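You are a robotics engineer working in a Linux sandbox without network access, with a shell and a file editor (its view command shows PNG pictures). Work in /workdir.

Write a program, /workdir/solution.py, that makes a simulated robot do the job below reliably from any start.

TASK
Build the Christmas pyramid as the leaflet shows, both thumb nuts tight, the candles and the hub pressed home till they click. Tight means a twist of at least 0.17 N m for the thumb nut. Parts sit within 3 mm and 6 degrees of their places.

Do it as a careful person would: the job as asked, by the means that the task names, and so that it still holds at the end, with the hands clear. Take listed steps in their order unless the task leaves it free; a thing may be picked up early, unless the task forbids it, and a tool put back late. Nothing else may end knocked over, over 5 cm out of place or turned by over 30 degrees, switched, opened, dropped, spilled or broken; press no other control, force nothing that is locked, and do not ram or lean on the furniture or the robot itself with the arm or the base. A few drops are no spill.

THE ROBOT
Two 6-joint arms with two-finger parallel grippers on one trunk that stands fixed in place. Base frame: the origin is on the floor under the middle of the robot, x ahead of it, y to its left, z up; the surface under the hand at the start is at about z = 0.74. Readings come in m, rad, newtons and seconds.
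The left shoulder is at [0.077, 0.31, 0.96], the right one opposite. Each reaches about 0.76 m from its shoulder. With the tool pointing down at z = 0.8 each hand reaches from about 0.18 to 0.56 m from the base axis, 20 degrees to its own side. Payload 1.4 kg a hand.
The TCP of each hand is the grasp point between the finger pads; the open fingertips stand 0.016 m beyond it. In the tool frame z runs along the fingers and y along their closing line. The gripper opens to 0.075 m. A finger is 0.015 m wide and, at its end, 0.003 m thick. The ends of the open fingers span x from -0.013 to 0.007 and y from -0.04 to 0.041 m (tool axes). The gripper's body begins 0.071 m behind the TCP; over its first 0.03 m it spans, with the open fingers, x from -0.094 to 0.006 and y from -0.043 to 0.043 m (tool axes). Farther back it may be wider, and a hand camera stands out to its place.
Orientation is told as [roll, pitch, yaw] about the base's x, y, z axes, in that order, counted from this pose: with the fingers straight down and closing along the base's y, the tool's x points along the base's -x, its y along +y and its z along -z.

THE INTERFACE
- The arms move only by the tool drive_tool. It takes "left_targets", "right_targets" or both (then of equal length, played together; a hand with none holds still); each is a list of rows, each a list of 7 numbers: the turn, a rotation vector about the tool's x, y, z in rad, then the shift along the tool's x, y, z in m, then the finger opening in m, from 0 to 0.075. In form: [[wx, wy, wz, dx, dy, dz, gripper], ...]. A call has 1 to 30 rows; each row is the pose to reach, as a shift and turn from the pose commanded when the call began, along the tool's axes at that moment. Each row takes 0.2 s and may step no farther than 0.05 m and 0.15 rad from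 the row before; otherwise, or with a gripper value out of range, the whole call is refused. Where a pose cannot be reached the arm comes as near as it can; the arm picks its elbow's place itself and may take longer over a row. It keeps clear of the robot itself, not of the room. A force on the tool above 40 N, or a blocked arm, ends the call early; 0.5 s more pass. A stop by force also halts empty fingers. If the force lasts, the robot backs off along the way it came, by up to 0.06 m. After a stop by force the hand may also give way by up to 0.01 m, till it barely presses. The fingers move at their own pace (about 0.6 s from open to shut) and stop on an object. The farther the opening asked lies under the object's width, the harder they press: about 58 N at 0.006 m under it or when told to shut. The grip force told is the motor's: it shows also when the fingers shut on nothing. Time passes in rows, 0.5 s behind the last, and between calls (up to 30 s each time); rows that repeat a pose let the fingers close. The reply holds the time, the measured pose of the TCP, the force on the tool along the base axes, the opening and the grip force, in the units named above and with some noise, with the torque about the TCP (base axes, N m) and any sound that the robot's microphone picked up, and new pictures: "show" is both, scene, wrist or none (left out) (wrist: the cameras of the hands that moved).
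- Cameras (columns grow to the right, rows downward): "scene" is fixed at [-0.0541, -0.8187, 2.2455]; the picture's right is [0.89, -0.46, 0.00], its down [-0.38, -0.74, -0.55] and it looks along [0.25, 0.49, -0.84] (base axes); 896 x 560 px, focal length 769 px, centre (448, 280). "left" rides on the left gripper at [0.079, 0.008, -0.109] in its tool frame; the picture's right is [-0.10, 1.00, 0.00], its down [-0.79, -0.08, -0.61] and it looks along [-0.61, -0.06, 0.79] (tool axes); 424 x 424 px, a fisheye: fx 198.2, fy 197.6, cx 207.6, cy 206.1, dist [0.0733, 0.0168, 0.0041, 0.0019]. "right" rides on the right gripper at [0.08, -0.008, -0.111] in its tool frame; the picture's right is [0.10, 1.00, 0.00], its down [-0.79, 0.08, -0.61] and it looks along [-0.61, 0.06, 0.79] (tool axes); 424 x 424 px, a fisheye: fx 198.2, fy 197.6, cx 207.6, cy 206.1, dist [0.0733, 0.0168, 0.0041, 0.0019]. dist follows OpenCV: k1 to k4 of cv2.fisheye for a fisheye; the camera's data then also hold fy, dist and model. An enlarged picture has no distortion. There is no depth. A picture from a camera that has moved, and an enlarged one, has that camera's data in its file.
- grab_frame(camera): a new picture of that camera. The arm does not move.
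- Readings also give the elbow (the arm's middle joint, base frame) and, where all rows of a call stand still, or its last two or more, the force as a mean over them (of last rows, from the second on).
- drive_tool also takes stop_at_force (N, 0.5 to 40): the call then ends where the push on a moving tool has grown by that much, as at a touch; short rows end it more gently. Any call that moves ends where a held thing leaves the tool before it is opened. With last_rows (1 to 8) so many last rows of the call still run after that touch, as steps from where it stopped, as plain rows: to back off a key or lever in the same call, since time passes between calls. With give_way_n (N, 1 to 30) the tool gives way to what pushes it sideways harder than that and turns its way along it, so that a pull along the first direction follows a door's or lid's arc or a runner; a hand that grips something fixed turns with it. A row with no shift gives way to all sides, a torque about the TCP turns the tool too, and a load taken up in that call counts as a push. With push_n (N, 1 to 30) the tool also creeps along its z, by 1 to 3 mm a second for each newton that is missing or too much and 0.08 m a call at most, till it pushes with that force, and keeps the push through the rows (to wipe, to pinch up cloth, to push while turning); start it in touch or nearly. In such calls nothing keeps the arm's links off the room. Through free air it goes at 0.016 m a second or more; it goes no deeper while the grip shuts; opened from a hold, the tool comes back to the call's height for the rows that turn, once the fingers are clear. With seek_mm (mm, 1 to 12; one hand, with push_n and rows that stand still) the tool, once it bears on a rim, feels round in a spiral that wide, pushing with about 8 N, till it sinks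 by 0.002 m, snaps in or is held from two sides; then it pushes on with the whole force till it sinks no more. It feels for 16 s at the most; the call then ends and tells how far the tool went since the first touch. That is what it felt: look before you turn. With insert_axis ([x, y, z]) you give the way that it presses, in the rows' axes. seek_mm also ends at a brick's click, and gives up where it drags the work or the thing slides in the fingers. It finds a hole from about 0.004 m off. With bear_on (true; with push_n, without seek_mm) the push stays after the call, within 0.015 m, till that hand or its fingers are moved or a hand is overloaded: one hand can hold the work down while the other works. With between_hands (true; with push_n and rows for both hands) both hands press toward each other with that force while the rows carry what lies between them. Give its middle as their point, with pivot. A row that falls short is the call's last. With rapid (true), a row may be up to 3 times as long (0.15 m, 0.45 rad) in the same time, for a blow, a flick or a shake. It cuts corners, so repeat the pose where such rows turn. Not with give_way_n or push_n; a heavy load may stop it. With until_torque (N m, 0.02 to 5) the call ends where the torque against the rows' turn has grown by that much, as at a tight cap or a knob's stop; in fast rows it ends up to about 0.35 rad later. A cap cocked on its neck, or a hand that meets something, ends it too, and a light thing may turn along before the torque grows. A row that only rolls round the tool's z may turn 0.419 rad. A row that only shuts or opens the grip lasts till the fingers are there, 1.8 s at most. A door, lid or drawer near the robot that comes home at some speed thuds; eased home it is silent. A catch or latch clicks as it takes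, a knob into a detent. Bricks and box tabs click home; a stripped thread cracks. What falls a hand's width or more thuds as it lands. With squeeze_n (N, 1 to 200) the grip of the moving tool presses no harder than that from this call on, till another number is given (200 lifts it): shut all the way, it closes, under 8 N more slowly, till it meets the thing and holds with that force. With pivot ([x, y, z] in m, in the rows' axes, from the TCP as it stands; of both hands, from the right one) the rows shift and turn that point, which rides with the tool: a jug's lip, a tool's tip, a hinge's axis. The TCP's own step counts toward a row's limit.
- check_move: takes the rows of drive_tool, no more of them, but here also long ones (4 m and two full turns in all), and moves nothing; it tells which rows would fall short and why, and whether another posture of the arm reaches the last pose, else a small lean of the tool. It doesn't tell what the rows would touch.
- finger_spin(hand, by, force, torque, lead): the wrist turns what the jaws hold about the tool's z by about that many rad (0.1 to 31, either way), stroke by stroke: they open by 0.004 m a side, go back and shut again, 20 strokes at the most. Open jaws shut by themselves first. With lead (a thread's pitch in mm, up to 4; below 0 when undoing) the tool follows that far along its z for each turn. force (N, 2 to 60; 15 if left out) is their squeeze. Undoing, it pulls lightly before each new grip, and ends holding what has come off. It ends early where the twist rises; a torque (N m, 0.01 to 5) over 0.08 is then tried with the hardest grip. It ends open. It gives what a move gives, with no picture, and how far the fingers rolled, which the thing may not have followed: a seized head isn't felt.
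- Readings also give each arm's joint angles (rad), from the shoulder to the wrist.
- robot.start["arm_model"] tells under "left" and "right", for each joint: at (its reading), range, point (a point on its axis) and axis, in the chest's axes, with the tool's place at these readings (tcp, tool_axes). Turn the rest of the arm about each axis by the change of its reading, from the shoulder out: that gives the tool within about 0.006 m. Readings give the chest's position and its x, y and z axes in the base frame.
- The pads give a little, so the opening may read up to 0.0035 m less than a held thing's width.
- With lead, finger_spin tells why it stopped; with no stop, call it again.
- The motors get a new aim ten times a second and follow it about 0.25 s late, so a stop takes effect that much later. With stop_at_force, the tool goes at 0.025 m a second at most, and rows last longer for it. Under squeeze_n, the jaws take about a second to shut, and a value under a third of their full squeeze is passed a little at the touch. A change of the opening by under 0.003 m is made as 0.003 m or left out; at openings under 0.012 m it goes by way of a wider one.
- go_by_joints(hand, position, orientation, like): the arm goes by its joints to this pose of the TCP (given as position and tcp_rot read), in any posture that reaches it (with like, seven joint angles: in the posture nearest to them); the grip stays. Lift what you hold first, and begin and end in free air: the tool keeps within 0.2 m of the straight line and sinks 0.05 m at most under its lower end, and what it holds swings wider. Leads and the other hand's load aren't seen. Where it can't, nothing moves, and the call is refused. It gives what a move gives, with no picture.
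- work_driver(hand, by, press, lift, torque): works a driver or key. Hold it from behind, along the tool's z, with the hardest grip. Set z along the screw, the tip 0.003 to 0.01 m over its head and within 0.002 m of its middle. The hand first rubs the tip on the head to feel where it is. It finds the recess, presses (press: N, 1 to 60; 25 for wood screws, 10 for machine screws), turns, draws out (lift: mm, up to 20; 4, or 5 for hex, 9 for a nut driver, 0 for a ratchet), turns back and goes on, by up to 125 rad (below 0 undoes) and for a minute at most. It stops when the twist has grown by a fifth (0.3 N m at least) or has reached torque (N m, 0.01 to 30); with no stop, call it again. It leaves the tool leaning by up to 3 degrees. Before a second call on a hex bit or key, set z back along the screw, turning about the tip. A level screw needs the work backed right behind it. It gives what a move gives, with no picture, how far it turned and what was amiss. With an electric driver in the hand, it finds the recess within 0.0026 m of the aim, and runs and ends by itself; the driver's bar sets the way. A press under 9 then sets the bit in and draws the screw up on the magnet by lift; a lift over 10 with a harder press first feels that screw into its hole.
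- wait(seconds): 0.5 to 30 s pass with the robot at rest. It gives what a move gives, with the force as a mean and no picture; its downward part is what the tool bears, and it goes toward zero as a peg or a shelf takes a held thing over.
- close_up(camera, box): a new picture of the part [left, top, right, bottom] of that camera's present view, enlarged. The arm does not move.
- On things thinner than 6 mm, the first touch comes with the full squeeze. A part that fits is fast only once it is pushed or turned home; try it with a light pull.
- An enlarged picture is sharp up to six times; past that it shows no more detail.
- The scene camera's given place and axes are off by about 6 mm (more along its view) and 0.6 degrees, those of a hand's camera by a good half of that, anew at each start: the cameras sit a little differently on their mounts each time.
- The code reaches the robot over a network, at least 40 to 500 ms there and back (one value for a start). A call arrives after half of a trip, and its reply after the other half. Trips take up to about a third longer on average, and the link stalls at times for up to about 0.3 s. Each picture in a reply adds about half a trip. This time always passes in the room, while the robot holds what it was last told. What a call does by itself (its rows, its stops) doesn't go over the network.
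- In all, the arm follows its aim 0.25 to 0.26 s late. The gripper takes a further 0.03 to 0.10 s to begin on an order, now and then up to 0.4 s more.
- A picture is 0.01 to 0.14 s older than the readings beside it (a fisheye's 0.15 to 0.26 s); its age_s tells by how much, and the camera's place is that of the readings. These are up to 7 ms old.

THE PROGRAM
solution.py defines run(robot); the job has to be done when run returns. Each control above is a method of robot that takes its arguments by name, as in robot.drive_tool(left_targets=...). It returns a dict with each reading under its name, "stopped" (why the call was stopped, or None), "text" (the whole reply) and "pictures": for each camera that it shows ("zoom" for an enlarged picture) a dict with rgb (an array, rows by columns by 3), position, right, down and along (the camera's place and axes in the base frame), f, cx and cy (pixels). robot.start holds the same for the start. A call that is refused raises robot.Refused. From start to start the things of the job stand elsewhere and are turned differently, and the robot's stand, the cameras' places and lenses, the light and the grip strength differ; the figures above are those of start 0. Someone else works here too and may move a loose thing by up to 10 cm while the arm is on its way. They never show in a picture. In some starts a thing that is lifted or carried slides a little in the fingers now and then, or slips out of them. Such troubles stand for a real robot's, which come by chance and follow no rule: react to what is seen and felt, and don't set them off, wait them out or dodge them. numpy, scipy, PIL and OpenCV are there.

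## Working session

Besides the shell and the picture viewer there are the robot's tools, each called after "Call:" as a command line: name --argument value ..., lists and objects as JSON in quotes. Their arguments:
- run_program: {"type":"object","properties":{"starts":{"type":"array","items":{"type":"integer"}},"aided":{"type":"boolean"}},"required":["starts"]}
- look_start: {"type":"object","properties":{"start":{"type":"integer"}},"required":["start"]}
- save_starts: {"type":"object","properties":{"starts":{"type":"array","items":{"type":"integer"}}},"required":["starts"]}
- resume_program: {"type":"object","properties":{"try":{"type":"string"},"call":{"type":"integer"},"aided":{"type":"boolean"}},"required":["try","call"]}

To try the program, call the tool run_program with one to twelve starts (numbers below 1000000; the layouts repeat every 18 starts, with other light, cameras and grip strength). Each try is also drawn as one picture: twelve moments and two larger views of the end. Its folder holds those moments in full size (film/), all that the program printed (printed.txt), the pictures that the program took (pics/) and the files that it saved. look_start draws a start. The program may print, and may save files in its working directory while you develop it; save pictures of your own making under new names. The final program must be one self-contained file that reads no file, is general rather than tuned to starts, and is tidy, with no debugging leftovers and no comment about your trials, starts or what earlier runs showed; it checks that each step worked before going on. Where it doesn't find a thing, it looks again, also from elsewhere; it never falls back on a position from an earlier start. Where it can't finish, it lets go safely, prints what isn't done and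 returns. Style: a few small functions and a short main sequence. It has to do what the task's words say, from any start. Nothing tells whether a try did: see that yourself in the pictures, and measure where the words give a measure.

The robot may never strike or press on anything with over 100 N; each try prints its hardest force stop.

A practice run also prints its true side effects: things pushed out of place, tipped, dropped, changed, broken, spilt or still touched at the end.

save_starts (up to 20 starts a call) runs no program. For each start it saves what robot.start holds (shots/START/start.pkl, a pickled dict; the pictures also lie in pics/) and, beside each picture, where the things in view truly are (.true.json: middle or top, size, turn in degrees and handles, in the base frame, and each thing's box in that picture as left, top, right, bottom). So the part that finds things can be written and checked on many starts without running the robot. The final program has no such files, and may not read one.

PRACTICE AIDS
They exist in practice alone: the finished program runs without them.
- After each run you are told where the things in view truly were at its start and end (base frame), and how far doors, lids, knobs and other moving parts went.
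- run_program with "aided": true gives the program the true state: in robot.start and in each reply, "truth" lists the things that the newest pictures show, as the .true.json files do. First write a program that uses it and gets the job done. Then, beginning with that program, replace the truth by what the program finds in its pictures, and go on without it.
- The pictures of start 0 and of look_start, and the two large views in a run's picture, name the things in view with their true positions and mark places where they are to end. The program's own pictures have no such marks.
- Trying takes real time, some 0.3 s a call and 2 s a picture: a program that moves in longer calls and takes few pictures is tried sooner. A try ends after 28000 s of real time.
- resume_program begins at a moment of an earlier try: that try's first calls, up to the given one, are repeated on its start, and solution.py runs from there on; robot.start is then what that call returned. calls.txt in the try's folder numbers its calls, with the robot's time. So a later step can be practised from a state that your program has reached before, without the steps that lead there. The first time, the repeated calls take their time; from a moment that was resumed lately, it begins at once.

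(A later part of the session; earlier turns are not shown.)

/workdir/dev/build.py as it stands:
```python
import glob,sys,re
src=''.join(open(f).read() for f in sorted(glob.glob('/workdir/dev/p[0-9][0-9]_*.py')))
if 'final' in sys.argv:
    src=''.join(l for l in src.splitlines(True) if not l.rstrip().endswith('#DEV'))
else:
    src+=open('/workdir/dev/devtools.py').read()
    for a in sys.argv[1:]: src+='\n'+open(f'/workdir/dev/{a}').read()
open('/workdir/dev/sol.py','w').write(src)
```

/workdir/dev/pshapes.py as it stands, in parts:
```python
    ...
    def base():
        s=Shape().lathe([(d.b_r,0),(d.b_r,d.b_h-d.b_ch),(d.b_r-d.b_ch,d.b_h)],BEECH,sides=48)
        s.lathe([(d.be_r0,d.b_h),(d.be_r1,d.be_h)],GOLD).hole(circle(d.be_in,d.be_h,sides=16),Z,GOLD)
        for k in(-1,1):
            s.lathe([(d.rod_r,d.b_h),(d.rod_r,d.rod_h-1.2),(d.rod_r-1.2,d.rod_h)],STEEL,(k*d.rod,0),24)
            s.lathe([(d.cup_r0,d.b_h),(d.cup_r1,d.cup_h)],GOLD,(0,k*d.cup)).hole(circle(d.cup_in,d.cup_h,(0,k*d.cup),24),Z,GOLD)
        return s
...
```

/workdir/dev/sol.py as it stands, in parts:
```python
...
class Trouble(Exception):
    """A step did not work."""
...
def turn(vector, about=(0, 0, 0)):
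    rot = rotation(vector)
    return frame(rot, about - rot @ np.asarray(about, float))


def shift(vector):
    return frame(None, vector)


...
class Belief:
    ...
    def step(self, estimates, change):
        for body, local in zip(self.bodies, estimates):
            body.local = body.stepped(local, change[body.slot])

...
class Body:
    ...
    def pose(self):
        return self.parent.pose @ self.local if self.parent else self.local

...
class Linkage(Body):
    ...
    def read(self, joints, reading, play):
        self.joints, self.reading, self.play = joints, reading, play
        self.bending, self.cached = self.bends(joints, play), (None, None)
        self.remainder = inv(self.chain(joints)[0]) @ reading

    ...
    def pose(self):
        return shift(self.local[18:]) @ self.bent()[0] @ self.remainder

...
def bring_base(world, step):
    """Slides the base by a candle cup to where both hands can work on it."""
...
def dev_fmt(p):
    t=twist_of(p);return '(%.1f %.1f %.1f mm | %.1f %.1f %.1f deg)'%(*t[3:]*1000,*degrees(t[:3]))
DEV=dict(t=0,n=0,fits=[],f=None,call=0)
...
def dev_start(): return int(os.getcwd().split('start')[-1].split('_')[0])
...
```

```bash
cd /workdir/dev; cat > x15.py <<'E'
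ALL_STEPS,ADVANCE,PUT_COST,PUT=leaflet_steps,advance,put_cost,put
def leaflet_steps(world):
    DEV['steps']=ALL_STEPS(world)[:6]
    return DEV['steps']
def put_cost(room,step,grasp):
    cost,goal=PUT_COST(room,step,grasp)
    if step.kind=='nut' and not any(p.fitted for p in step.parts) and abs(grasp.pose[2,2])>0.3: cost+=2.5
    return cost,goal
def put(world,arm,step,goal):
    if step.kind=='nut': print('nut put, lean %.0f'%degrees(np.arccos(-inv(arm.held.local)[2,2])))
    PUT(world,arm,step,goal)
def advance(world,step):
    if step.kind=='nut' and not DEV.get('dragged'):
        DEV['dragged']=1;home=world.spot.local;s=dev_start()
        angle=(90,-90,60,-60,45,-45)[s%6]
        world.spot.local=shift((0.01,0.01*(1 if s%2 else -1),0))@home@turn(Z*radians(angle))
        try: bring_base(world,DEV['steps'][0])
        except Trouble as t: print('drag trouble',t)
        world.spot.local=home
        print('dragged',angle,dev_fmt(inv(home)@world.base.pose))
        raise Trouble('forced')
    ADVANCE(world,step)
    if step.kind=='base': print('base at',dev_fmt(inv(world.spot.local)@world.base.pose),len(world.base.load))
E
python3 build.py x15.py && cp sol.py ../solution.py && python3 -c "import ast;ast.parse(open('/workdir/solution.py').read())"
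```

```text
(no output)
```

Call:
run_program --starts '[180,181,182,183,184,185,186,187,188,189,190,191]'

```text
start 180: the program ran to its end; ended at 1279 s after 774 calls; force stops 0; side effects: none; picture: runs/045_start180/film.png
truly, at the start (base frame, m): pyramid base middle [0.41, 0.026, 0.802], turned -72.0 degrees; turntable middle [0.487, 0.307, 0.813], turned -88.0 degrees; column middle [0.452, 0.201, 0.789], turned -88.0 degrees; column middle [0.518, 0.203, 0.789], turned -88.0 degrees; cross bar middle [0.34, 0.38, 0.757], turned 150.0 degrees; vane middle [0.312, -0.223, 0.762], turned -84.0 degrees; vane middle [0.323, -0.325, 0.762], turned -84.0 degrees; vane middle [0.38, -0.216, 0.762], turned -84.0 degrees; vane middle [0.39, -0.318, 0.762], turned -84.0 degrees; vane middle [0.474, -0.17, 0.762], turned -99.0 degrees; vane middle [0.458, -0.311, 0.762], turned -84.0 degrees; thumb nut middle [0.54, -0.233, 0.768], turned -49.0 degrees; battery candle middle [0.378, 0.299, 0.776], turned -88.0 degrees; thumb nut middle [0.62, -0.136, 0.752], turned 39.0 degrees; battery candle middle [0.38, 0.219, 0.776], turned -88.0 degrees; vane hub middle [0.528, -0.309, 0.781], turned -84.0 degrees
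truly, at the end (base frame, m): pyramid base middle [0.347, -0.011, 0.802], turned -107.0 degrees; turntable middle [0.347, -0.011, 0.825], turned -156.0 degrees; column middle [0.365, 0.047, 0.799], turned -141.0 degrees; column middle [0.328, -0.071, 0.799], turned -130.0 degrees; cross bar middle [0.347, -0.012, 0.847], turned 73.0 degrees; vane middle [0.312, -0.223, 0.762], turned -84.0 degrees; vane middle [0.323, -0.325, 0.762], turned -84.0 degrees; vane middle [0.38, -0.216, 0.762], turned -84.0 degrees; vane middle [0.39, -0.318, 0.762], turned -84.0 degrees; vane middle [0.474, -0.17, 0.762], turned -99.0 degrees; vane middle [0.458, -0.311, 0.762], turned -84.0 degrees; thumb nut middle [0.365, 0.048, 0.864], turned 135.0 degrees; battery candle middle [0.406, -0.03, 0.791], turned -141.0 degrees; thumb nut middle [0.328, -0.07, 0.864], turned 92.0 degrees; battery candle middle [0.287, 0.007, 0.791], turned 106.0 degrees; vane hub middle [0.528, -0.309, 0.781], turned -84.0 degrees
base at (4.2 -0.8 0.0 mm | -0.0 0.0 1.2 deg) 0
dragged 90 (1.1 -11.3 0.0 mm | -0.0 -0.0 106.2 deg)
Setback: forced.
base at (-3.8 1.6 0.0 mm | -0.0 -0.0 0.7 deg) 6
nut put, lean 30
nut put, lean 45
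The pyramid is built.

start 181: the program ran to its end; ended at 1512 s after 846 calls; force stops 0; side effects: none; picture: runs/045_start181/film.png
truly, at the start (base frame, m): pyramid base middle [0.529, 0.034, 0.802], turned -25.0 degrees; turntable middle [0.551, 0.395, 0.806], turned -36.0 degrees; column middle [0.513, 0.199, 0.789], turned -91.0 degrees; column middle [0.579, 0.198, 0.789], turned -91.0 degrees; cross bar middle [0.355, 0.276, 0.761], turned -68.0 degrees; vane middle [0.349, -0.17, 0.762], turned -90.0 degrees; vane middle [0.607, -0.171, 0.75], turned 81.0 degrees; vane middle [0.417, -0.17, 0.762], turned -90.0 degrees; vane middle [0.417, -0.272, 0.762], turned -90.0 degrees; vane middle [0.476, -0.133, 0.762], turned -76.0 degrees; vane middle [0.485, -0.272, 0.762], turned -90.0 degrees; thumb nut middle [0.353, -0.261, 0.768], turned -106.0 degrees; battery candle middle [0.443, 0.3, 0.776], turned -91.0 degrees; thumb nut middle [0.547, -0.172, 0.768], turned -2.0 degrees; battery candle middle [0.441, 0.22, 0.776], turned -91.0 degrees; vane hub middle [0.583, -0.309, 0.781], turned -121.0 degrees
truly, at the end (base frame, m): pyramid base middle [0.347, 0.017, 0.802], turned -107.0 degrees; turntable middle [0.347, 0.017, 0.825], turned -122.0 degrees; column middle [0.365, 0.076, 0.799], turned -126.0 degrees; column middle [0.329, -0.042, 0.799], turned -110.0 degrees; cross bar middle [0.346, 0.018, 0.847], turned -107.0 degrees; vane middle [0.349, -0.17, 0.762], turned -90.0 degrees; vane middle [0.607, -0.171, 0.75], turned 81.0 degrees; vane middle [0.417, -0.17, 0.762], turned -90.0 degrees; vane middle [0.417, -0.272, 0.762], turned -90.0 degrees; vane middle [0.476, -0.133, 0.762], turned -76.0 degrees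; vane middle [0.485, -0.272, 0.762], turned -90.0 degrees; thumb nut middle [0.365, 0.076, 0.864], turned 64.0 degrees; battery candle middle [0.406, -0.002, 0.791], turned -148.0 degrees; thumb nut middle [0.328, -0.042, 0.864], turned -175.0 degrees; battery candle middle [0.288, 0.036, 0.791], turned 125.0 degrees; vane hub middle [0.583, -0.309, 0.781], turned -121.0 degrees
base at (-1.3 -3.4 0.0 mm | 0.0 -0.0 -0.1 deg) 0
dragged -90 (0.6 9.0 -0.0 mm | 0.0 0.0 -108.0 deg)
Setback: forced.
base at (-4.0 1.2 0.0 mm | 0.0 0.0 -0.5 deg) 6
Setback: the nut is not seen where it should be.
nut put, lean 30
nut put, lean 30
The pyramid is built.

start 182: the program ran to its end; ended at 1139 s after 750 calls; force stops 0; side effects: none; picture: runs/045_start182/film.png
truly, at the start (base frame, m): pyramid base middle [0.442, 0.043, 0.802], turned 10.0 degrees; turntable middle [0.467, 0.394, 0.807], turned 151.0 degrees; column middle [0.497, 0.2, 0.789], turned -90.0 degrees; column middle [0.563, 0.2, 0.789], turned -90.0 degrees; cross bar middle [0.331, 0.296, 0.761], turned 73.0 degrees; vane middle [0.318, -0.081, 0.751], turned -167.0 degrees; vane middle [0.349, -0.272, 0.762], turned -90.0 degrees; vane middle [0.417, -0.17, 0.762], turned -90.0 degrees; vane middle [0.417, -0.272, 0.762], turned -90.0 degrees; vane middle [0.485, -0.17, 0.762], turned -90.0 degrees; vane middle [0.485, -0.272, 0.762], turned -90.0 degrees; thumb nut middle [0.584, -0.035, 0.753], turned -2.0 degrees; battery candle middle [0.425, 0.3, 0.776], turned -90.0 degrees; thumb nut middle [0.591, -0.209, 0.768], turned -73.0 degrees; battery candle middle [0.425, 0.22, 0.776], turned -90.0 degrees; vane hub middle [0.613, -0.308, 0.775], turned 115.0 degrees
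truly, at the end (base frame, m): pyramid base middle [0.354, 0.032, 0.802], turned 72.0 degrees; turntable middle [0.354, 0.032, 0.825], turned -1.0 degrees; column middle [0.372, 0.091, 0.799], turned -130.0 degrees; column middle [0.335, -0.027, 0.799], turned -119.0 degrees; cross bar middle [0.353, 0.033, 0.847], turned -108.0 degrees; vane middle [0.311, -0.094, 0.751], turned 155.0 degrees; vane middle [0.35, -0.276, 0.762], turned -89.0 degrees; vane middle [0.416, -0.173, 0.762], turned -89.0 degrees; vane middle [0.418, -0.275, 0.762], turned -89.0 degrees; vane middle [0.484, -0.172, 0.762], turned -89.0 degrees; vane middle [0.486, -0.274, 0.762], turned -89.0 degrees; thumb nut middle [0.335, -0.027, 0.864], turned 148.0 degrees; battery candle middle [0.413, 0.013, 0.791], turned -36.0 degrees; thumb nut middle [0.372, 0.091, 0.864], turned 110.0 degrees; battery candle middle [0.294, 0.051, 0.791], turned 136.0 degrees; vane hub middle [0.614, -0.308, 0.775], turned 116.0 degrees
base at (0.9 -0.1 0.0 mm | -0.0 0.0 -0.1 deg) 0
dragged 60 (2.7 -31.1 0.0 mm | -0.0 -0.0 68.2 deg)
Setback: forced.
base at (0.6 -3.8 0.0 mm | -0.0 0.0 1.5 deg) 6
nut put, lean 44
nut put, lean 45
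The pyramid is built.

start 183: the program ran to its end; ended at 1254 s after 763 calls; force stops 0; side effects: none; picture: runs/045_start183/film.png
truly, at the start (base frame, m): pyramid base middle [0.418, 0.012, 0.802], turned -91.0 degrees; turntable middle [0.535, 0.305, 0.813], turned -90.0 degrees; column middle [0.497, 0.2, 0.789], turned -90.0 degrees; column middle [0.563, 0.2, 0.789], turned -90.0 degrees; cross bar middle [0.331, 0.363, 0.761], turned -76.0 degrees; vane middle [0.338, -0.137, 0.762], turned -112.0 degrees; vane middle [0.334, -0.273, 0.762], turned -96.0 degrees; vane middle [0.412, -0.178, 0.762], turned -96.0 degrees; vane middle [0.402, -0.28, 0.762], turned -96.0 degrees; vane middle [0.48, -0.185, 0.762], turned -96.0 degrees; vane middle [0.47, -0.287, 0.762], turned -96.0 degrees; thumb nut middle [0.541, -0.148, 0.768], turned -141.0 degrees; battery candle middle [0.425, 0.3, 0.776], turned -90.0 degrees; thumb nut middle [0.586, -0.209, 0.768], turned -104.0 degrees; battery candle middle [0.425, 0.22, 0.776], turned -90.0 degrees; vane hub middle [0.573, -0.314, 0.781], turned -110.0 degrees
truly, at the end (base frame, m): pyramid base middle [0.349, 0.038, 0.802], turned -108.0 degrees; turntable middle [0.349, 0.038, 0.825], turned -154.0 degrees; column middle [0.368, 0.097, 0.799], turned -135.0 degrees; column middle [0.33, -0.021, 0.799], turned -142.0 degrees; cross bar middle [0.349, 0.038, 0.847], turned -108.0 degrees; vane middle [0.338, -0.137, 0.762], turned -112.0 degrees; vane middle [0.334, -0.273, 0.762], turned -96.0 degrees; vane middle [0.412, -0.178, 0.762], turned -96.0 degrees; vane middle [0.402, -0.28, 0.762], turned -96.0 degrees; vane middle [0.48, -0.185, 0.762], turned -96.0 degrees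; vane middle [0.47, -0.287, 0.762], turned -96.0 degrees; thumb nut middle [0.33, -0.021, 0.864], turned 18.0 degrees; battery candle middle [0.408, 0.019, 0.791], turned -150.0 degrees; thumb nut middle [0.369, 0.097, 0.864], turned 76.0 degrees; battery candle middle [0.291, 0.057, 0.791], turned 118.0 degrees; vane hub middle [0.573, -0.314, 0.781], turned -110.0 degrees
base at (0.9 -3.5 0.0 mm | -0.0 0.0 0.2 deg) 0
dragged -60 (7.2 8.2 0.0 mm | -0.0 0.0 -56.5 deg)
Setback: forced.
base at (-0.3 1.7 0.0 mm | 0.0 -0.0 -1.0 deg) 6
nut put, lean 30
nut put, lean 30
The pyramid is built.

start 184: the program ran to its end; ended at 1104 s after 753 calls; force stops 0; side effects: none; picture: runs/045_start184/film.png
truly, at the start (base frame, m): pyramid base middle [0.51, 0.023, 0.802], turned 84.0 degrees; turntable middle [0.495, 0.391, 0.807], turned -122.0 degrees; column middle [0.502, 0.198, 0.789], turned -86.0 degrees; column middle [0.568, 0.202, 0.789], turned -86.0 degrees; cross bar middle [0.335, 0.379, 0.745], turned 5.0 degrees; vane middle [0.332, -0.137, 0.762], turned -22.0 degrees; vane middle [0.35, -0.264, 0.762], turned -88.0 degrees; vane middle [0.415, -0.16, 0.762], turned -88.0 degrees; vane middle [0.418, -0.262, 0.762], turned -88.0 degrees; vane middle [0.483, -0.158, 0.762], turned -88.0 degrees; vane middle [0.485, -0.26, 0.762], turned -88.0 degrees; thumb nut middle [0.577, -0.169, 0.768], turned -175.0 degrees; battery candle middle [0.424, 0.293, 0.776], turned -86.0 degrees; thumb nut middle [0.534, -0.18, 0.768], turned 26.0 degrees; battery candle middle [0.429, 0.213, 0.776], turned -86.0 degrees; vane hub middle [0.582, -0.264, 0.781], turned -23.0 degrees
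truly, at the end (base frame, m): pyramid base middle [0.353, 0.038, 0.802], turned 73.0 degrees; turntable middle [0.353, 0.038, 0.825], turned 90.0 degrees; column middle [0.371, 0.097, 0.799], turned -114.0 degrees; column middle [0.336, -0.021, 0.799], turned -121.0 degrees; cross bar middle [0.353, 0.039, 0.847], turned -107.0 degrees; vane middle [0.332, -0.137, 0.762], turned -22.0 degrees; vane middle [0.35, -0.264, 0.762], turned -88.0 degrees; vane middle [0.415, -0.16, 0.762], turned -88.0 degrees; vane middle [0.418, -0.262, 0.762], turned -88.0 degrees; vane middle [0.483, -0.158, 0.762], turned -88.0 degrees; vane middle [0.485, -0.26, 0.762], turned -88.0 degrees; thumb nut middle [0.371, 0.097, 0.864], turned -3.0 degrees; battery candle middle [0.412, 0.02, 0.791], turned -32.0 degrees; thumb nut middle [0.335, -0.021, 0.864], turned 171.0 degrees; battery candle middle [0.294, 0.056, 0.791], turned -142.0 degrees; vane hub middle [0.582, -0.264, 0.781], turned -23.0 degrees
base at (0.0 -0.5 0.0 mm | -0.0 0.0 -0.8 deg) 0
dragged 45 (-2.1 -15.5 0.0 mm | -0.0 0.0 43.3 deg)
Setback: forced.
base at (0.5 -1.4 0.0 mm | -0.0 0.0 1.0 deg) 6
nut put, lean 15
nut put, lean 30
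The pyramid is built.

start 185: the program ran to its end; ended at 1414 s after 755 calls; force stops 0; side effects: none; picture: runs/045_start185/film.png
truly, at the start (base frame, m): pyramid base middle [0.458, 0.014, 0.802], turned 159.0 degrees; turntable middle [0.531, 0.308, 0.813], turned -83.0 degrees; column middle [0.506, 0.199, 0.789], turned -83.0 degrees; column middle [0.571, 0.207, 0.789], turned -83.0 degrees; cross bar middle [0.333, 0.246, 0.761], turned 65.0 degrees; vane middle [0.356, -0.187, 0.762], turned -97.0 degrees; vane middle [0.344, -0.289, 0.762], turned -97.0 degrees; vane middle [0.423, -0.195, 0.762], turned -97.0 degrees; vane middle [0.411, -0.297, 0.762], turned -97.0 degrees; vane middle [0.491, -0.203, 0.762], turned -97.0 degrees; vane middle [0.479, -0.304, 0.762], turned -97.0 degrees; thumb nut middle [0.588, -0.216, 0.768], turned 27.0 degrees; battery candle middle [0.423, 0.29, 0.776], turned -83.0 degrees; thumb nut middle [0.533, -0.251, 0.768], turned -77.0 degrees; battery candle middle [0.432, 0.211, 0.776], turned -83.0 degrees; vane hub middle [0.604, -0.326, 0.775], turned 32.0 degrees
truly, at the end (base frame, m): pyramid base middle [0.357, -0.009, 0.802], turned 68.0 degrees; turntable middle [0.357, -0.009, 0.825], turned -156.0 degrees; column middle [0.379, 0.049, 0.799], turned -134.0 degrees; column middle [0.335, -0.066, 0.799], turned -118.0 degrees; cross bar middle [0.357, -0.008, 0.847], turned -111.0 degrees; vane middle [0.356, -0.187, 0.762], turned -97.0 degrees; vane middle [0.344, -0.289, 0.762], turned -97.0 degrees; vane middle [0.423, -0.195, 0.762], turned -97.0 degrees; vane middle [0.411, -0.297, 0.762], turned -97.0 degrees; vane middle [0.491, -0.203, 0.762], turned -97.0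 degrees; vane middle [0.479, -0.304, 0.762], turned -97.0 degrees; thumb nut middle [0.38, 0.049, 0.864], turned -154.0 degrees; battery candle middle [0.415, -0.032, 0.791], turned -134.0 degrees; thumb nut middle [0.334, -0.067, 0.864], turned 91.0 degrees; battery candle middle [0.299, 0.014, 0.791], turned 117.0 degrees; vane hub middle [0.604, -0.326, 0.775], turned 32.0 degrees
base at (3.3 0.2 0.0 mm | 0.0 0.0 0.4 deg) 0
dragged -45 (5.7 8.2 -0.0 mm | 0.0 0.0 -41.8 deg)
Setback: forced.
base at (0.2 -3.5 0.0 mm | 0.0 0.0 -2.9 deg) 6
nut put, lean 15
nut put, lean 30
The pyramid is built.

start 186: the program ran to its end; ended at 1627 s after 1063 calls; force stops 0; side effects: none; picture: runs/045_start186/film.png
truly, at the start (base frame, m): pyramid base middle [0.452, 0.12, 0.802], turned 150.0 degrees; turntable middle [0.573, 0.395, 0.813], turned -90.0 degrees; column middle [0.536, 0.29, 0.789], turned -90.0 degrees; column middle [0.602, 0.291, 0.789], turned -90.0 degrees; cross bar middle [0.391, 0.458, 0.76], turned 68.0 degrees; vane middle [0.397, -0.075, 0.762], turned -94.0 degrees; vane middle [0.39, -0.177, 0.762], turned -94.0 degrees; vane middle [0.465, -0.08, 0.762], turned -94.0 degrees; vane middle [0.458, -0.182, 0.762], turned -94.0 degrees; vane middle [0.533, -0.085, 0.762], turned -94.0 degrees; vane middle [0.525, -0.186, 0.762], turned -94.0 degrees; thumb nut middle [0.632, 0.004, 0.752], turned -37.0 degrees; battery candle middle [0.463, 0.39, 0.776], turned -90.0 degrees; thumb nut middle [0.672, -0.142, 0.752], turned 54.0 degrees; battery candle middle [0.464, 0.31, 0.776], turned -90.0 degrees; vane hub middle [0.652, -0.193, 0.775], turned -165.0 degrees
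truly, at the end (base frame, m): pyramid base middle [0.397, 0.067, 0.802], turned 75.0 degrees; turntable middle [0.397, 0.067, 0.825], turned -152.0 degrees; column middle [0.413, 0.127, 0.799], turned -110.0 degrees; column middle [0.382, 0.006, 0.799], turned -125.0 degrees; cross bar middle [0.398, 0.067, 0.847], turned -105.0 degrees; vane middle [0.397, -0.075, 0.762], turned -94.0 degrees; vane middle [0.39, -0.177, 0.762], turned -94.0 degrees; vane middle [0.465, -0.08, 0.762], turned -94.0 degrees; vane middle [0.458, -0.182, 0.762], turned -94.0 degrees; vane middle [0.533, -0.085, 0.762], turned -94.0 degrees; vane middle [0.525, -0.186, 0.762], turned -94.0 degrees; thumb nut middle [0.413, 0.127, 0.864], turned 6.0 degrees; battery candle middle [0.457, 0.051, 0.791], turned -134.0 degrees; thumb nut middle [0.382, 0.007, 0.864], turned 20.0 degrees; battery candle middle [0.337, 0.083, 0.791], turned 103.0 degrees; vane hub middle [0.652, -0.193, 0.775], turned -165.0 degrees
Setback: the base is not seen where it should be.
base at (5.5 1.3 0.0 mm | -0.0 0.0 0.4 deg) 0
dragged 90 (-8.4 10.9 0.3 mm | 0.0 0.3 89.5 deg)
Setback: forced.
Setback: the base is not seen where it should be.
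Setback: the base is not seen where it should be.
base at (1.2 -5.9 0.0 mm | -0.0 0.0 5.2 deg) 6
nut put, lean 0
nut put, lean 30
The pyramid is built.

start 187: the program ran to its end; ended at 1773 s after 1238 calls; force stops 0; side effects: none; picture: runs/045_start187/film.png
truly, at the start (base frame, m): pyramid base middle [0.49, 0.033, 0.802], turned 96.0 degrees; turntable middle [0.59, 0.304, 0.813], turned -88.0 degrees; column middle [0.555, 0.198, 0.789], turned -88.0 degrees; column middle [0.621, 0.2, 0.789], turned -88.0 degrees; cross bar middle [0.408, 0.253, 0.761], turned -88.0 degrees; vane middle [0.379, -0.15, 0.762], turned -83.0 degrees; vane middle [0.368, -0.28, 0.754], turned -17.0 degrees; vane middle [0.467, -0.17, 0.762], turned -90.0 degrees; vane middle [0.467, -0.272, 0.762], turned -90.0 degrees; vane middle [0.535, -0.17, 0.762], turned -90.0 degrees; vane middle [0.535, -0.272, 0.762], turned -90.0 degrees; thumb nut middle [0.602, -0.051, 0.752], turned 180.0 degrees; battery candle middle [0.48, 0.295, 0.776], turned -88.0 degrees; thumb nut middle [0.565, -0.381, 0.753], turned 118.0 degrees; battery candle middle [0.483, 0.215, 0.776], turned -88.0 degrees; vane hub middle [0.641, -0.197, 0.781], turned -28.0 degrees
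truly, at the end (base frame, m): pyramid base middle [0.385, 0.009, 0.802], turned -102.0 degrees; turntable middle [0.385, 0.008, 0.825], turned 33.0 degrees; column middle [0.371, -0.053, 0.799], turned 56.0 degrees; column middle [0.397, 0.069, 0.799], turned 55.0 degrees; cross bar middle [0.385, 0.009, 0.847], turned -102.0 degrees; vane middle [0.367, -0.159, 0.762], turned -64.0 degrees; vane middle [0.367, -0.282, 0.754], turned -19.0 degrees; vane middle [0.465, -0.173, 0.762], turned -89.0 degrees; vane middle [0.467, -0.275, 0.762], turned -89.0 degrees; vane middle [0.533, -0.172, 0.762], turned -89.0 degrees; vane middle [0.535, -0.274, 0.762], turned -89.0 degrees; thumb nut middle [0.398, 0.069, 0.864], turned 60.0 degrees; battery candle middle [0.324, 0.022, 0.791], turned 60.0 degrees; thumb nut middle [0.371, -0.052, 0.864], turned 168.0 degrees; battery candle middle [0.445, -0.005, 0.791], turned -129.0 degrees; vane hub middle [0.639, -0.197, 0.781], turned -27.0 degrees
base at (2.6 1.3 0.0 mm | -0.0 0.0 0.5 deg) 0
drag trouble the base is not seen where it should be
dragged -90 (10.0 10.0 0.0 mm | 0.0 0.0 -90.0 deg)
Setback: forced.
Setback: row 26 steps farther than a row can; nothing moved.
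Setback: row 26 steps farther than a row can; nothing moved.
Setback: row 26 steps farther than a row can; nothing moved.
Setback: row 26 steps farther than a row can; nothing moved.
base at (-15.0 11.1 -0.0 mm | -0.0 0.0 1.8 deg) 6
nut put, lean 75
Setback: the nut is not seen where it should be.
Setback: the nut is not where it was.
nut put, lean 60
The pyramid is built.

start 188: the program ran to its end; ended at 1435 s after 778 calls; force stops 0; side effects: none; picture: runs/045_start188/film.png
truly, at the start (base frame, m): pyramid base middle [0.415, 0.01, 0.802], turned 126.0 degrees; turntable middle [0.565, 0.392, 0.807], turned 79.0 degrees; column middle [0.497, 0.2, 0.789], turned -90.0 degrees; column middle [0.563, 0.2, 0.789], turned -90.0 degrees; cross bar middle [0.344, 0.323, 0.761], turned -105.0 degrees; vane middle [0.31, -0.167, 0.754], turned 10.0 degrees; vane middle [0.337, -0.289, 0.762], turned -92.0 degrees; vane middle [0.409, -0.19, 0.762], turned -92.0 degrees; vane middle [0.405, -0.292, 0.762], turned -92.0 degrees; vane middle [0.477, -0.193, 0.762], turned -92.0 degrees; vane middle [0.473, -0.295, 0.762], turned -92.0 degrees; thumb nut middle [0.542, -0.143, 0.768], turned 49.0 degrees; battery candle middle [0.425, 0.3, 0.776], turned -90.0 degrees; thumb nut middle [0.546, -0.245, 0.768], turned -90.0 degrees; battery candle middle [0.425, 0.22, 0.776], turned -90.0 degrees; vane hub middle [0.56, -0.311, 0.781], turned -23.0 degrees
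truly, at the end (base frame, m): pyramid base middle [0.374, -0.007, 0.802], turned 71.0 degrees; turntable middle [0.374, -0.008, 0.825], turned -5.0 degrees; column middle [0.394, 0.052, 0.799], turned -142.0 degrees; column middle [0.354, -0.067, 0.799], turned -143.0 degrees; cross bar middle [0.374, -0.008, 0.847], turned 72.0 degrees; vane middle [0.314, -0.18, 0.754], turned -7.0 degrees; vane middle [0.347, -0.318, 0.762], turned -91.0 degrees; vane middle [0.417, -0.218, 0.762], turned -91.0 degrees; vane middle [0.415, -0.32, 0.762], turned -91.0 degrees; vane middle [0.485, -0.219, 0.762], turned -91.0 degrees; vane middle [0.483, -0.321, 0.762], turned -91.0 degrees; thumb nut middle [0.393, 0.051, 0.864], turned -145.0 degrees; battery candle middle [0.432, -0.027, 0.791], turned -142.0 degrees; thumb nut middle [0.354, -0.066, 0.864], turned 89.0 degrees; battery candle middle [0.315, 0.012, 0.791], turned 113.0 degrees; vane hub middle [0.571, -0.335, 0.781], turned -21.0 degrees
base at (1.5 0.0 0.0 mm | 0.0 0.0 0.4 deg) 0
dragged 60 (-2.2 -38.8 0.0 mm | -0.0 0.0 70.1 deg)
Setback: forced.
base at (1.3 -6.6 0.0 mm | -0.0 0.0 0.1 deg) 6
nut put, lean 30
nut put, lean 15
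The pyramid is built.

start 189: the program ran to its end; ended at 1327 s after 753 calls; force stops 0; side effects: none; picture: runs/045_start189/film.png
truly, at the start (base frame, m): pyramid base middle [0.478, 0.098, 0.802], turned 94.0 degrees; turntable middle [0.535, 0.355, 0.813], turned -90.0 degrees; column middle [0.497, 0.25, 0.789], turned -90.0 degrees; column middle [0.563, 0.25, 0.789], turned -90.0 degrees; cross bar middle [0.367, 0.43, 0.758], turned 73.0 degrees; vane middle [0.349, -0.116, 0.762], turned -91.0 degrees; vane middle [0.329, -0.305, 0.751], turned 14.0 degrees; vane middle [0.417, -0.117, 0.762], turned -91.0 degrees; vane middle [0.415, -0.219, 0.762], turned -91.0 degrees; vane middle [0.485, -0.119, 0.762], turned -91.0 degrees; vane middle [0.483, -0.221, 0.762], turned -91.0 degrees; thumb nut middle [0.577, -0.116, 0.768], turned 141.0 degrees; battery candle middle [0.425, 0.35, 0.776], turned -90.0 degrees; thumb nut middle [0.558, -0.157, 0.768], turned -91.0 degrees; battery candle middle [0.425, 0.27, 0.776], turned -90.0 degrees; vane hub middle [0.553, -0.228, 0.781], turned -91.0 degrees
truly, at the end (base frame, m): pyramid base middle [0.351, 0.031, 0.802], turned 71.0 degrees; turntable middle [0.351, 0.031, 0.825], turned -169.0 degrees; column middle [0.371, 0.089, 0.799], turned -116.0 degrees; column middle [0.331, -0.027, 0.799], turned -172.0 degrees; cross bar middle [0.35, 0.032, 0.847], turned -109.0 degrees; vane middle [0.349, -0.116, 0.762], turned -91.0 degrees; vane middle [0.329, -0.305, 0.751], turned 14.0 degrees; vane middle [0.417, -0.117, 0.762], turned -91.0 degrees; vane middle [0.415, -0.219, 0.762], turned -91.0 degrees; vane middle [0.485, -0.119, 0.762], turned -91.0 degrees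; vane middle [0.483, -0.221, 0.762], turned -91.0 degrees; thumb nut middle [0.33, -0.028, 0.864], turned -61.0 degrees; battery candle middle [0.409, 0.01, 0.791], turned -157.0 degrees; thumb nut middle [0.371, 0.089, 0.864], turned 96.0 degrees; battery candle middle [0.292, 0.051, 0.791], turned 137.0 degrees; vane hub middle [0.553, -0.228, 0.781], turned -91.0 degrees
base at (2.1 0.4 0.0 mm | -0.0 0.0 0.2 deg) 0
dragged -60 (4.6 7.0 0.0 mm | -0.0 -0.0 -53.6 deg)
Setback: forced.
base at (-4.0 1.7 0.0 mm | 0.0 -0.0 -0.8 deg) 6
nut put, lean 30
nut put, lean 30
The pyramid is built.

start 190: the program ran to its end; ended at 1311 s after 745 calls; force stops 0; side effects: none; picture: runs/045_start190/film.png
truly, at the start (base frame, m): pyramid base middle [0.403, 0.033, 0.802], turned -3.0 degrees; turntable middle [0.531, 0.305, 0.813], turned -92.0 degrees; column middle [0.49, 0.201, 0.789], turned -92.0 degrees; column middle [0.556, 0.199, 0.789], turned -92.0 degrees; cross bar middle [0.332, 0.231, 0.761], turned -108.0 degrees; vane middle [0.355, -0.153, 0.762], turned -90.0 degrees; vane middle [0.364, -0.274, 0.762], turned -89.0 degrees; vane middle [0.43, -0.171, 0.762], turned -89.0 degrees; vane middle [0.432, -0.273, 0.762], turned -89.0 degrees; vane middle [0.498, -0.169, 0.762], turned -89.0 degrees; vane middle [0.5, -0.271, 0.762], turned -89.0 degrees; thumb nut middle [0.587, -0.117, 0.768], turned -67.0 degrees; battery candle middle [0.421, 0.302, 0.776], turned -92.0 degrees; thumb nut middle [0.596, -0.169, 0.768], turned -53.0 degrees; battery candle middle [0.419, 0.222, 0.776], turned -92.0 degrees; vane hub middle [0.574, -0.313, 0.781], turned -144.0 degrees
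truly, at the end (base frame, m): pyramid base middle [0.36, 0.034, 0.802], turned 72.0 degrees; turntable middle [0.36, 0.034, 0.825], turned -152.0 degrees; column middle [0.379, 0.093, 0.799], turned -119.0 degrees; column middle [0.341, -0.025, 0.799], turned -155.0 degrees; cross bar middle [0.359, 0.034, 0.847], turned 72.0 degrees; vane middle [0.355, -0.153, 0.762], turned -90.0 degrees; vane middle [0.364, -0.274, 0.762], turned -89.0 degrees; vane middle [0.43, -0.171, 0.762], turned -89.0 degrees; vane middle [0.432, -0.273, 0.762], turned -89.0 degrees; vane middle [0.498, -0.169, 0.762], turned -89.0 degrees; vane middle [0.5, -0.271, 0.762], turned -89.0 degrees; thumb nut middle [0.34, -0.025, 0.864], turned 89.0 degrees; battery candle middle [0.419, 0.014, 0.791], turned -143.0 degrees; thumb nut middle [0.379, 0.093, 0.864], turned 123.0 degrees; battery candle middle [0.301, 0.053, 0.791], turned 128.0 degrees; vane hub middle [0.574, -0.313, 0.781], turned -144.0 degrees
base at (1.3 0.6 0.0 mm | -0.0 0.0 -0.7 deg) 0
dragged 45 (5.3 -10.1 0.0 mm | 0.0 -0.0 44.9 deg)
Setback: forced.
base at (1.1 -0.7 0.0 mm | -0.0 -0.0 1.4 deg) 6
nut put, lean 30
nut put, lean 30
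The pyramid is built.

start 191: the program ran to its end; ended at 1192 s after 787 calls; force stops 0; side effects: none; picture: runs/045_start191/film.png
truly, at the start (base frame, m): pyramid base middle [0.52, -0.014, 0.802], turned 86.0 degrees; turntable middle [0.469, 0.341, 0.808], turned -84.0 degrees; column middle [0.497, 0.15, 0.789], turned -90.0 degrees; column middle [0.563, 0.15, 0.789], turned -90.0 degrees; cross bar middle [0.386, 0.193, 0.761], turned -87.0 degrees; vane middle [0.372, -0.217, 0.762], turned -96.0 degrees; vane middle [0.333, -0.336, 0.762], turned -36.0 degrees; vane middle [0.44, -0.224, 0.762], turned -96.0 degrees; vane middle [0.429, -0.325, 0.762], turned -96.0 degrees; vane middle [0.507, -0.231, 0.762], turned -96.0 degrees; vane middle [0.497, -0.332, 0.762], turned -96.0 degrees; thumb nut middle [0.581, -0.153, 0.753], turned 171.0 degrees; battery candle middle [0.425, 0.25, 0.776], turned -90.0 degrees; thumb nut middle [0.563, -0.286, 0.768], turned 20.0 degrees; battery candle middle [0.425, 0.17, 0.776], turned -90.0 degrees; vane hub middle [0.586, -0.357, 0.781], turned 38.0 degrees
truly, at the end (base frame, m): pyramid base middle [0.352, -0.022, 0.802], turned 67.0 degrees; turntable middle [0.352, -0.022, 0.825], turned 107.0 degrees; column middle [0.376, 0.035, 0.799], turned -140.0 degrees; column middle [0.327, -0.079, 0.799], turned -122.0 degrees; cross bar middle [0.352, -0.023, 0.847], turned -113.0 degrees; vane middle [0.372, -0.217, 0.762], turned -96.0 degrees; vane middle [0.333, -0.336, 0.762], turned -36.0 degrees; vane middle [0.44, -0.224, 0.762], turned -96.0 degrees; vane middle [0.429, -0.325, 0.762], turned -96.0 degrees; vane middle [0.507, -0.231, 0.762], turned -96.0 degrees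; vane middle [0.497, -0.332, 0.762], turned -96.0 degrees; thumb nut middle [0.376, 0.035, 0.864], turned -25.0 degrees; battery candle middle [0.409, -0.046, 0.791], turned -132.0 degrees; thumb nut middle [0.327, -0.079, 0.864], turned -144.0 degrees; battery candle middle [0.295, 0.003, 0.791], turned -169.0 degrees; vane hub middle [0.586, -0.357, 0.781], turned 38.0 degrees
base at (5.4 2.3 0.0 mm | 0.0 0.0 -0.2 deg) 0
dragged -45 (-1.4 11.3 0.0 mm | 0.0 0.0 -40.0 deg)
Setback: forced.
base at (-1.5 -4.0 0.0 mm | 0.0 0.0 -3.4 deg) 6
nut put, lean 75
nut put, lean 30
The pyramid is built.
```

```bash
cd /workdir/runs/045_start187; grep -n "TROUBLE" dev.log; n=$(grep -n "steps farther" dev.log | head -1 | cut -d: -f1); sed -n "$((n-30)),$((n+3))p" dev.log | cut -c1-220; cd ../045_start186; grep -n "TROUBLE" dev.log
```

```text
446:348 TROUBLE forced 
553:448 TROUBLE row 26 steps farther than a row can; nothing moved 
656:540 TROUBLE row 26 steps farther than a row can; nothing moved 
759:633 TROUBLE row 26 steps farther than a row can; nothing moved 
862:723 TROUBLE row 26 steps farther than a row can; nothing moved 
1419:1166 TROUBLE the nut is not seen where it should be 
1520:1258 TROUBLE the nut is not where it was 
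427 spin 45.0 0.76
427 spin 60.00000000000001 0.76
427 recheck turntable 0.76 [0.79 0.72 0.76 0.79 0.76 0.83 0.78 0.75]
427 ACCEPT True hub 0.78 [ 647.49 -203.58  780.78] [-0.  0.  1.] 0.81/0 0.81/0
427 recheck column 0.75 [0.74 0.77 0.77 0.8  0.83 0.83 0.8  0.82]
427 recheck column 0.73 [0.78 0.73 0.71 0.71 0.82 0.73 0.76 0.74]
427 recheck bar 0.81 [0.87 0.84 0.83 0.78 0.78 0.81 0.79 0.82]
427 ACCEPT True nut 0.70 [611.25 -57.45 754.36] [-0.73  0.02  0.68] 0.75/48 0.69/2
427 ACCEPT True nut 0.75 [ 570.88 -387.91  752.51] [0.88 0.47 0.05] 0.80/87 0.68/2
427 ACCEPT True vane 0.77 [ 374.06 -164.88  762.18] [0.01 0.   1.  ] 0.81/1 0.80/0
427 ACCEPT True vane 0.69 [ 540.98 -280.48  762.97] [0.1  0.01 0.99] 0.74/6 0.72/3
427 ACCEPT True vane 0.70 [ 472.7  -178.93  762.18] [-0.01 -0.    1.  ] 0.73/8 0.72/0
427 ACCEPT True vane 0.71 [ 540.08 -178.16  762.93] [0.1  0.01 0.99] 0.76/5 0.72/2
427 ACCEPT True vane 0.69 [ 473.5  -281.05  762.38] [-0.03  0.    1.  ] 0.71/2 0.71/1
427 ACCEPT True vane 0.71 [ 373.64 -287.43  755.06] [0.21 0.5  0.84] 0.76/33 0.51/1
427 recheck candle 0.75 [0.79 0.8  0.82 0.77 0.82 0.67 0.63 0.61]
427 recheck candle 0.79 [0.89 0.83 0.8  0.87 0.85 0.82 0.69 0.65]
427 SAVED call 303 stock
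427 plan base right 3.47 (-64.5 -1.4 35.6 mm | -168.8 -45.2 -22.2 deg) True
427 travel right 0 [4. 4.]
444   drive r 18  at [ 380.3 -113.5  808. ] aim-at [ 0.93  3.49 -2.36] F [-2.2, -2.1, 1.5] w 32.7 0.0 
444      miss [ 0.  4.  2.  6. -1.  1.] [ 1.  1. -1. -1. -1.  1.] [2.63 0.51 1.47]
444 see v076 turn 0.82/105 s1.7 d1.8/1.8 | colu 0.68/41 s0.9 d0.4/0.6 | colu 0.71/42 s1.3 d0.6/0.2 | bar 0.85/139 s3.3 d1.1/0.8 | cand 0.80/91 s2.0 d0.8/1.4 | cand 0.76/24 s1.8 d0.5/0.2 | base 0.71/78 s2.5 d0.1/0.3
445   drive r 5  at [ 374.8 -107.7  792.9] aim-at [-3.32  0.25 -5.23] F [1.7, -0.1, 1.5] w 32.7 0.1 
445      miss [-5.  5. -4.  4. -2. -7.] [ 1.  1.  1. -1. -1.  1.] [-0.32  1.68  0.94]
445 see v077 turn 0.80/81 s1.8 d1.0/0.1 | colu 0.74/38 s1.1 d0.3/0.2 | colu 0.69/29 s0.5 d0.1/0.0 | bar 0.86/126 s1.9 d0.3/0.6 | cand 0.81/84 s0.7 d0.1/0.7 | cand 0.80/42 s0.9 d0.1/0.3 | base 0.74/67 s1.2 d0.1/0.1
447   drive r 5  at [ 372.4 -106.5  778.6] aim-at [-3.87  1.39 -4.91] F [0.9, -0.7, 1.1] w 32.7 0.1 
447      miss [ 0.  5. -8.  8.  0. -0.] [ 1.  1.  1. -1. -1.  1.] [ 0.13 -0.06  0.44]
447 grasp error (0.1 0.1 -0.4 mm | -0.3 -0.1 -0.1 deg)
448   drive r 2 {'squeeze_n': 40} at [ 372.4 -107.   778.5] aim-at [0.2  0.46 0.42] F [-3.1, -0.1, 1.1] w 21.1 38.5 
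448 TROUBLE row 26 steps farther than a row can; nothing moved 
449   drive r 2  at [ 372.4 -107.   778.5] aim-at [ 0.2  -0.04  0.32] F [-1.6, -0.7, -0.1] w 30.0 0.0 
451   drive r 6  at [ 376.  -115.6  804.9] aim-at [ 4.57 -0.46  7.98] F [-1.9, -0.3, -1.1] w 30.0 0.1 
451      miss [ 2. -9.  2. -4. -0.  3.] [-1.  -1.  -1.   1.   0.8 -1. ] [-0.94 -0.99 -2.46]
250:187 TROUBLE the base is not seen where it should be 
689:527 TROUBLE forced 
785:623 TROUBLE the base is not seen where it should be 
895:735 TROUBLE the base is not seen where it should be 
```

```bash
cd /workdir/runs/045_start186; for n in 250 785 895; do sed -n "$((n-18)),$((n))p" dev.log | grep -v miss | cut -c1-200; echo; done; cd ..; grep -l "steps farther" */printed.txt; grep -c "base is not seen" 0{39,40,42}*/printed.txt | grep -v ":0"; grep -h "plan base" 04[15]*/dev.log | awk '{print $4,$5,$NF}' | sort | tr '\n' ';'
```

```text
165 place nut [420.22 204.19 770.13] [1.51 1.5  1.44 1.38] 0.25/53 0.26/85 0.26/78 0.22/107 0.22/0 0.20/0
165 place nut [475.62 395.73 782.31] [-0.35 -0.43 -0.4  -0.2 ] 0.23/135 0.24/66 0.23/55 0.23/117 0.22/0 0.21/0
165 ACCEPT True nut 0.66 [ 673.52 -145.65  753.12] [ 0.21 -0.93 -0.31] 0.23/135 0.24/66 0.23/55 0.23/117 0.22/0 0.21/0
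165 ACCEPT True vane 0.64 [533.91 -86.53 762.18] [0. 0. 1.] 0.67/1 0.67/0
165 ACCEPT True vane 0.72 [ 455.05 -183.6   763.14] [0.11 0.   0.99] 0.77/6 0.74/0
165 ACCEPT True vane 0.72 [ 522.95 -189.34  762.54] [ 0.09 -0.01  1.  ] 0.77/5 0.73/2
165 ACCEPT True vane 0.67 [464.2  -81.28 762.28] [0.01 0.   1.  ] 0.70/2 0.70/1
165 ACCEPT True vane 0.76 [ 387.54 -178.12  762.2 ] [ 0.01 -0.    1.  ] 0.77/1 0.78/1
165 ACCEPT True vane 0.72 [395.53 -75.69 762.28] [0.01 0.   1.  ] 0.75/2 0.74/0
165 ACCEPT True candle 0.70 [464.65 310.76 775.57] [-0.01  0.01  1.  ] 0.73/1 0.72/1
165 place candle [464.87 390.98 802.62] [1.13 1.12 0.99 0.9 ] 0.35/43 0.28/92 0.25/76 0.19/71 0.74/1 0.47/0
165 ACCEPT True candle 0.76 [464.45 391.28 775.6 ] [-0.    0.01  1.  ] 0.35/43 0.28/92 0.25/76 0.19/71 0.74/1 0.47/0
165 SAVED call 120 stock
165 plan base left 0.22 (-62.0 0.0 36.0 mm | 0.0 180.0 0.0 deg) 
165 travel left 1 [4. 4.]
187   drive l 22  at [425.4  63.8 807. ] aim-at [-3.44  1.86 -8.51] F [0.0, 1.0, 2.0] w 33.3 0.0 
187 see v009 base 0.53/165 s1.6 d1.6/0.2
187 TROUBLE the base is not seen where it should be 

606 ACCEPT True vane 0.70 [530.38 -86.28 762.42] [ 0.07 -0.01  1.  ] 0.74/5 0.72/3
606 ACCEPT True vane 0.69 [ 454.54 -183.11  762.16] [ 0.01 -0.    1.  ] 0.72/1 0.72/0
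606 ACCEPT True vane 0.73 [ 522.12 -188.57  762.41] [ 0.06 -0.01  1.  ] 0.77/5 0.75/3
606 ACCEPT True vane 0.67 [462.84 -80.95 762.16] [-0.01 -0.01  1.  ] 0.70/7 0.70/1
606 ACCEPT True vane 0.75 [ 386.55 -177.74  762.35] [0.01 0.   1.  ] 0.77/1 0.78/1
606 ACCEPT True vane 0.69 [394.51 -75.77 762.34] [ 0.01 -0.    1.  ] 0.71/1 0.71/1
606 recheck candle 0.74 [0.78 0.84 0.75 0.65 0.   0.83 0.61 0.71]
606 recheck candle 0.77 [0.77 0.81 0.77 0.85 0.84 0.7  0.74 0.72]
606 SAVED call 426 stock
606 plan base left 11.71 (-62.0 0.0 36.0 mm | 173.9 -46.6 0.0 deg) True
606 travel left 7 [4. 4.]
620   drive l 38  at [425.8  20.8 940.1] aim-at [ -38.43   -3.22 -141.04] F [1.6, -1.0, 1.4] w 32.6 0.1 
622   drive l 38  at [392.1  18.  809.8] aim-at [ -4.73  -0.42 -10.74] F [0.8, -0.2, 2.1] w 32.6 0.1 
622 see v088 turn 0.79/112 s2.2 d2.2/0.7 | bar 0.77/126 s1.3 d0.6/0.3 | cand 0.64/39 s2.1 d0.8/0.3 | cand 0.79/86 s1.7 d0.8/0.6 | base 0.63/109 s1.7 d0.2/0.3
623   drive l 5  at [390.9  15.  791.5] aim-at [-5.99  0.89 -8.39] F [-1.9, 3.8, 1.9] w 32.6 0.1 
623 see v089 turn 0.72/76 s1.4 d0.3/0.2 | bar 0.79/114 s2.1 d0.6/0.1 | cand 0.55/51 s1.5 d0.3/0.9 | cand 0.75/90 s0.5 d0.1/0.3 | base 0.53/95 s0.9 d0.1/0.1
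623 TROUBLE the base is not seen where it should be 

707 travel left 7 [4. 4.]
719   drive l 33  at [395.2 139.9 812.2] aim-at [ -1.98   7.19 -13.62] F [-0.1, -0.3, 3.0] w 32.6 0.1 
720   drive l 33  at [396.2 143.7 805. ] aim-at [-2.98  3.39 -6.42] F [-0.1, 0.1, 2.9] w 32.6 0.1 
720 see v098 turn 0.76/100 s1.7 d0.8/0.7 | bar 0.83/125 s2.7 d0.8/0.7 | cand 0.74/89 s1.0 d0.5/0.7 | cand 0.58/43 s0.7 d0.3/0.2 | base 0.58/106 s2.0 d0.3/0.2
722   drive l 5  at [395.2 140.9 788.9] aim-at [-3.76  1.22 -5.79] F [-0.2, 1.4, 1.7] w 32.6 0.0 
722 see v099 turn 0.79/70 s2.0 d0.8/0.2 | bar 0.86/117 s1.3 d0.3/0.1 | cand 0.77/85 s1.3 d0.3/1.1 | cand 0.61/51 s0.3 d0.0/0.1 | base 0.56/93 s1.2 d0.2/0.0
724   drive l 5  at [393.8 140.2 773.9] aim-at [-2.91  1.3  -5.06] F [-1.4, 0.5, 2.1] w 32.6 0.1 
724 grasp error (0.2 1.6 0.9 mm | -0.2 0.1 -0.0 deg)
725   drive l 2 {'squeeze_n': 40} at [395.2 140.9 774.5] aim-at [-1.36 -0.35  0.51] F [1.6, -0.1, 0.6] w 21.1 37.6 
732   drive l 31  at [460.3  66.2 774.9] aim-at [-1.59 -0.41 -1.59] F [-12.8, 8.2, -0.2] w 21.1 37.1 
733   drive l 2  at [462.1  66.3 776.4] aim-at [-1.37  0.18  0.01] F [-1.5, 0.6, 0.8] w 30.1 0.0 
735   drive l 6  at [461.2  67.2 804.2] aim-at [ 2.95 -2.69 12.47] F [-0.7, 1.6, -2.7] w 30.1 0.0 
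735 see v100 turn 0.73/99 s1.0 d1.0/0.8 | bar 0.83/123 s1.8 d0.4/0.2 | cand 0.60/86 s1.4 d0.3/0.9 | cand 0.56/47 s1.0 d0.2/0.1 | base 0.53/101 s2.1 d0.2/0.2
735 TROUBLE the base is not seen where it should be 

011_start21/printed.txt
011_start28/printed.txt
022_start3/printed.txt
045_start187/printed.txt
040_start131/printed.txt:1
042_start186/printed.txt:1
left 0.15 deg);left 0.16 deg);left 0.16 deg);left 0.18 deg);left 0.22 deg);left 0.23 deg);left 0.23 deg);left 0.25 deg);left 0.26 deg);left 0.26 deg);left 0.40 deg);left 0.47 deg);left 0.49 deg);left 0.52 deg);left 0.61 deg);left 0.72 deg);left 0.82 deg);left 0.94 deg);left 0.96 deg);left 0.97 deg);left 1.39 deg);left 11.68 True;left 11.71 True;left 11.77 True;left 11.84 True;left 2.73 True;left 2.82 True;left 2.92 True;left 3.43 True;left 3.49 True;left 3.59 True;left 3.85 True;right 0.16 deg);right 0.26 deg);right 0.71 deg);right 0.77 deg);right 0.95 deg);right 0.96 deg);right 0.96 deg);right 1.19 deg);right 1.23 deg);right 1.60 deg);right 1.61 deg);right 11.84 True;right 11.85 True;right 11.85 True;right 2.57 True;right 2.59 True;right 2.92 True;right 3.47 True;right 3.60 True;right 4.47 True;right 4.69 True;right 5.65 True;
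```

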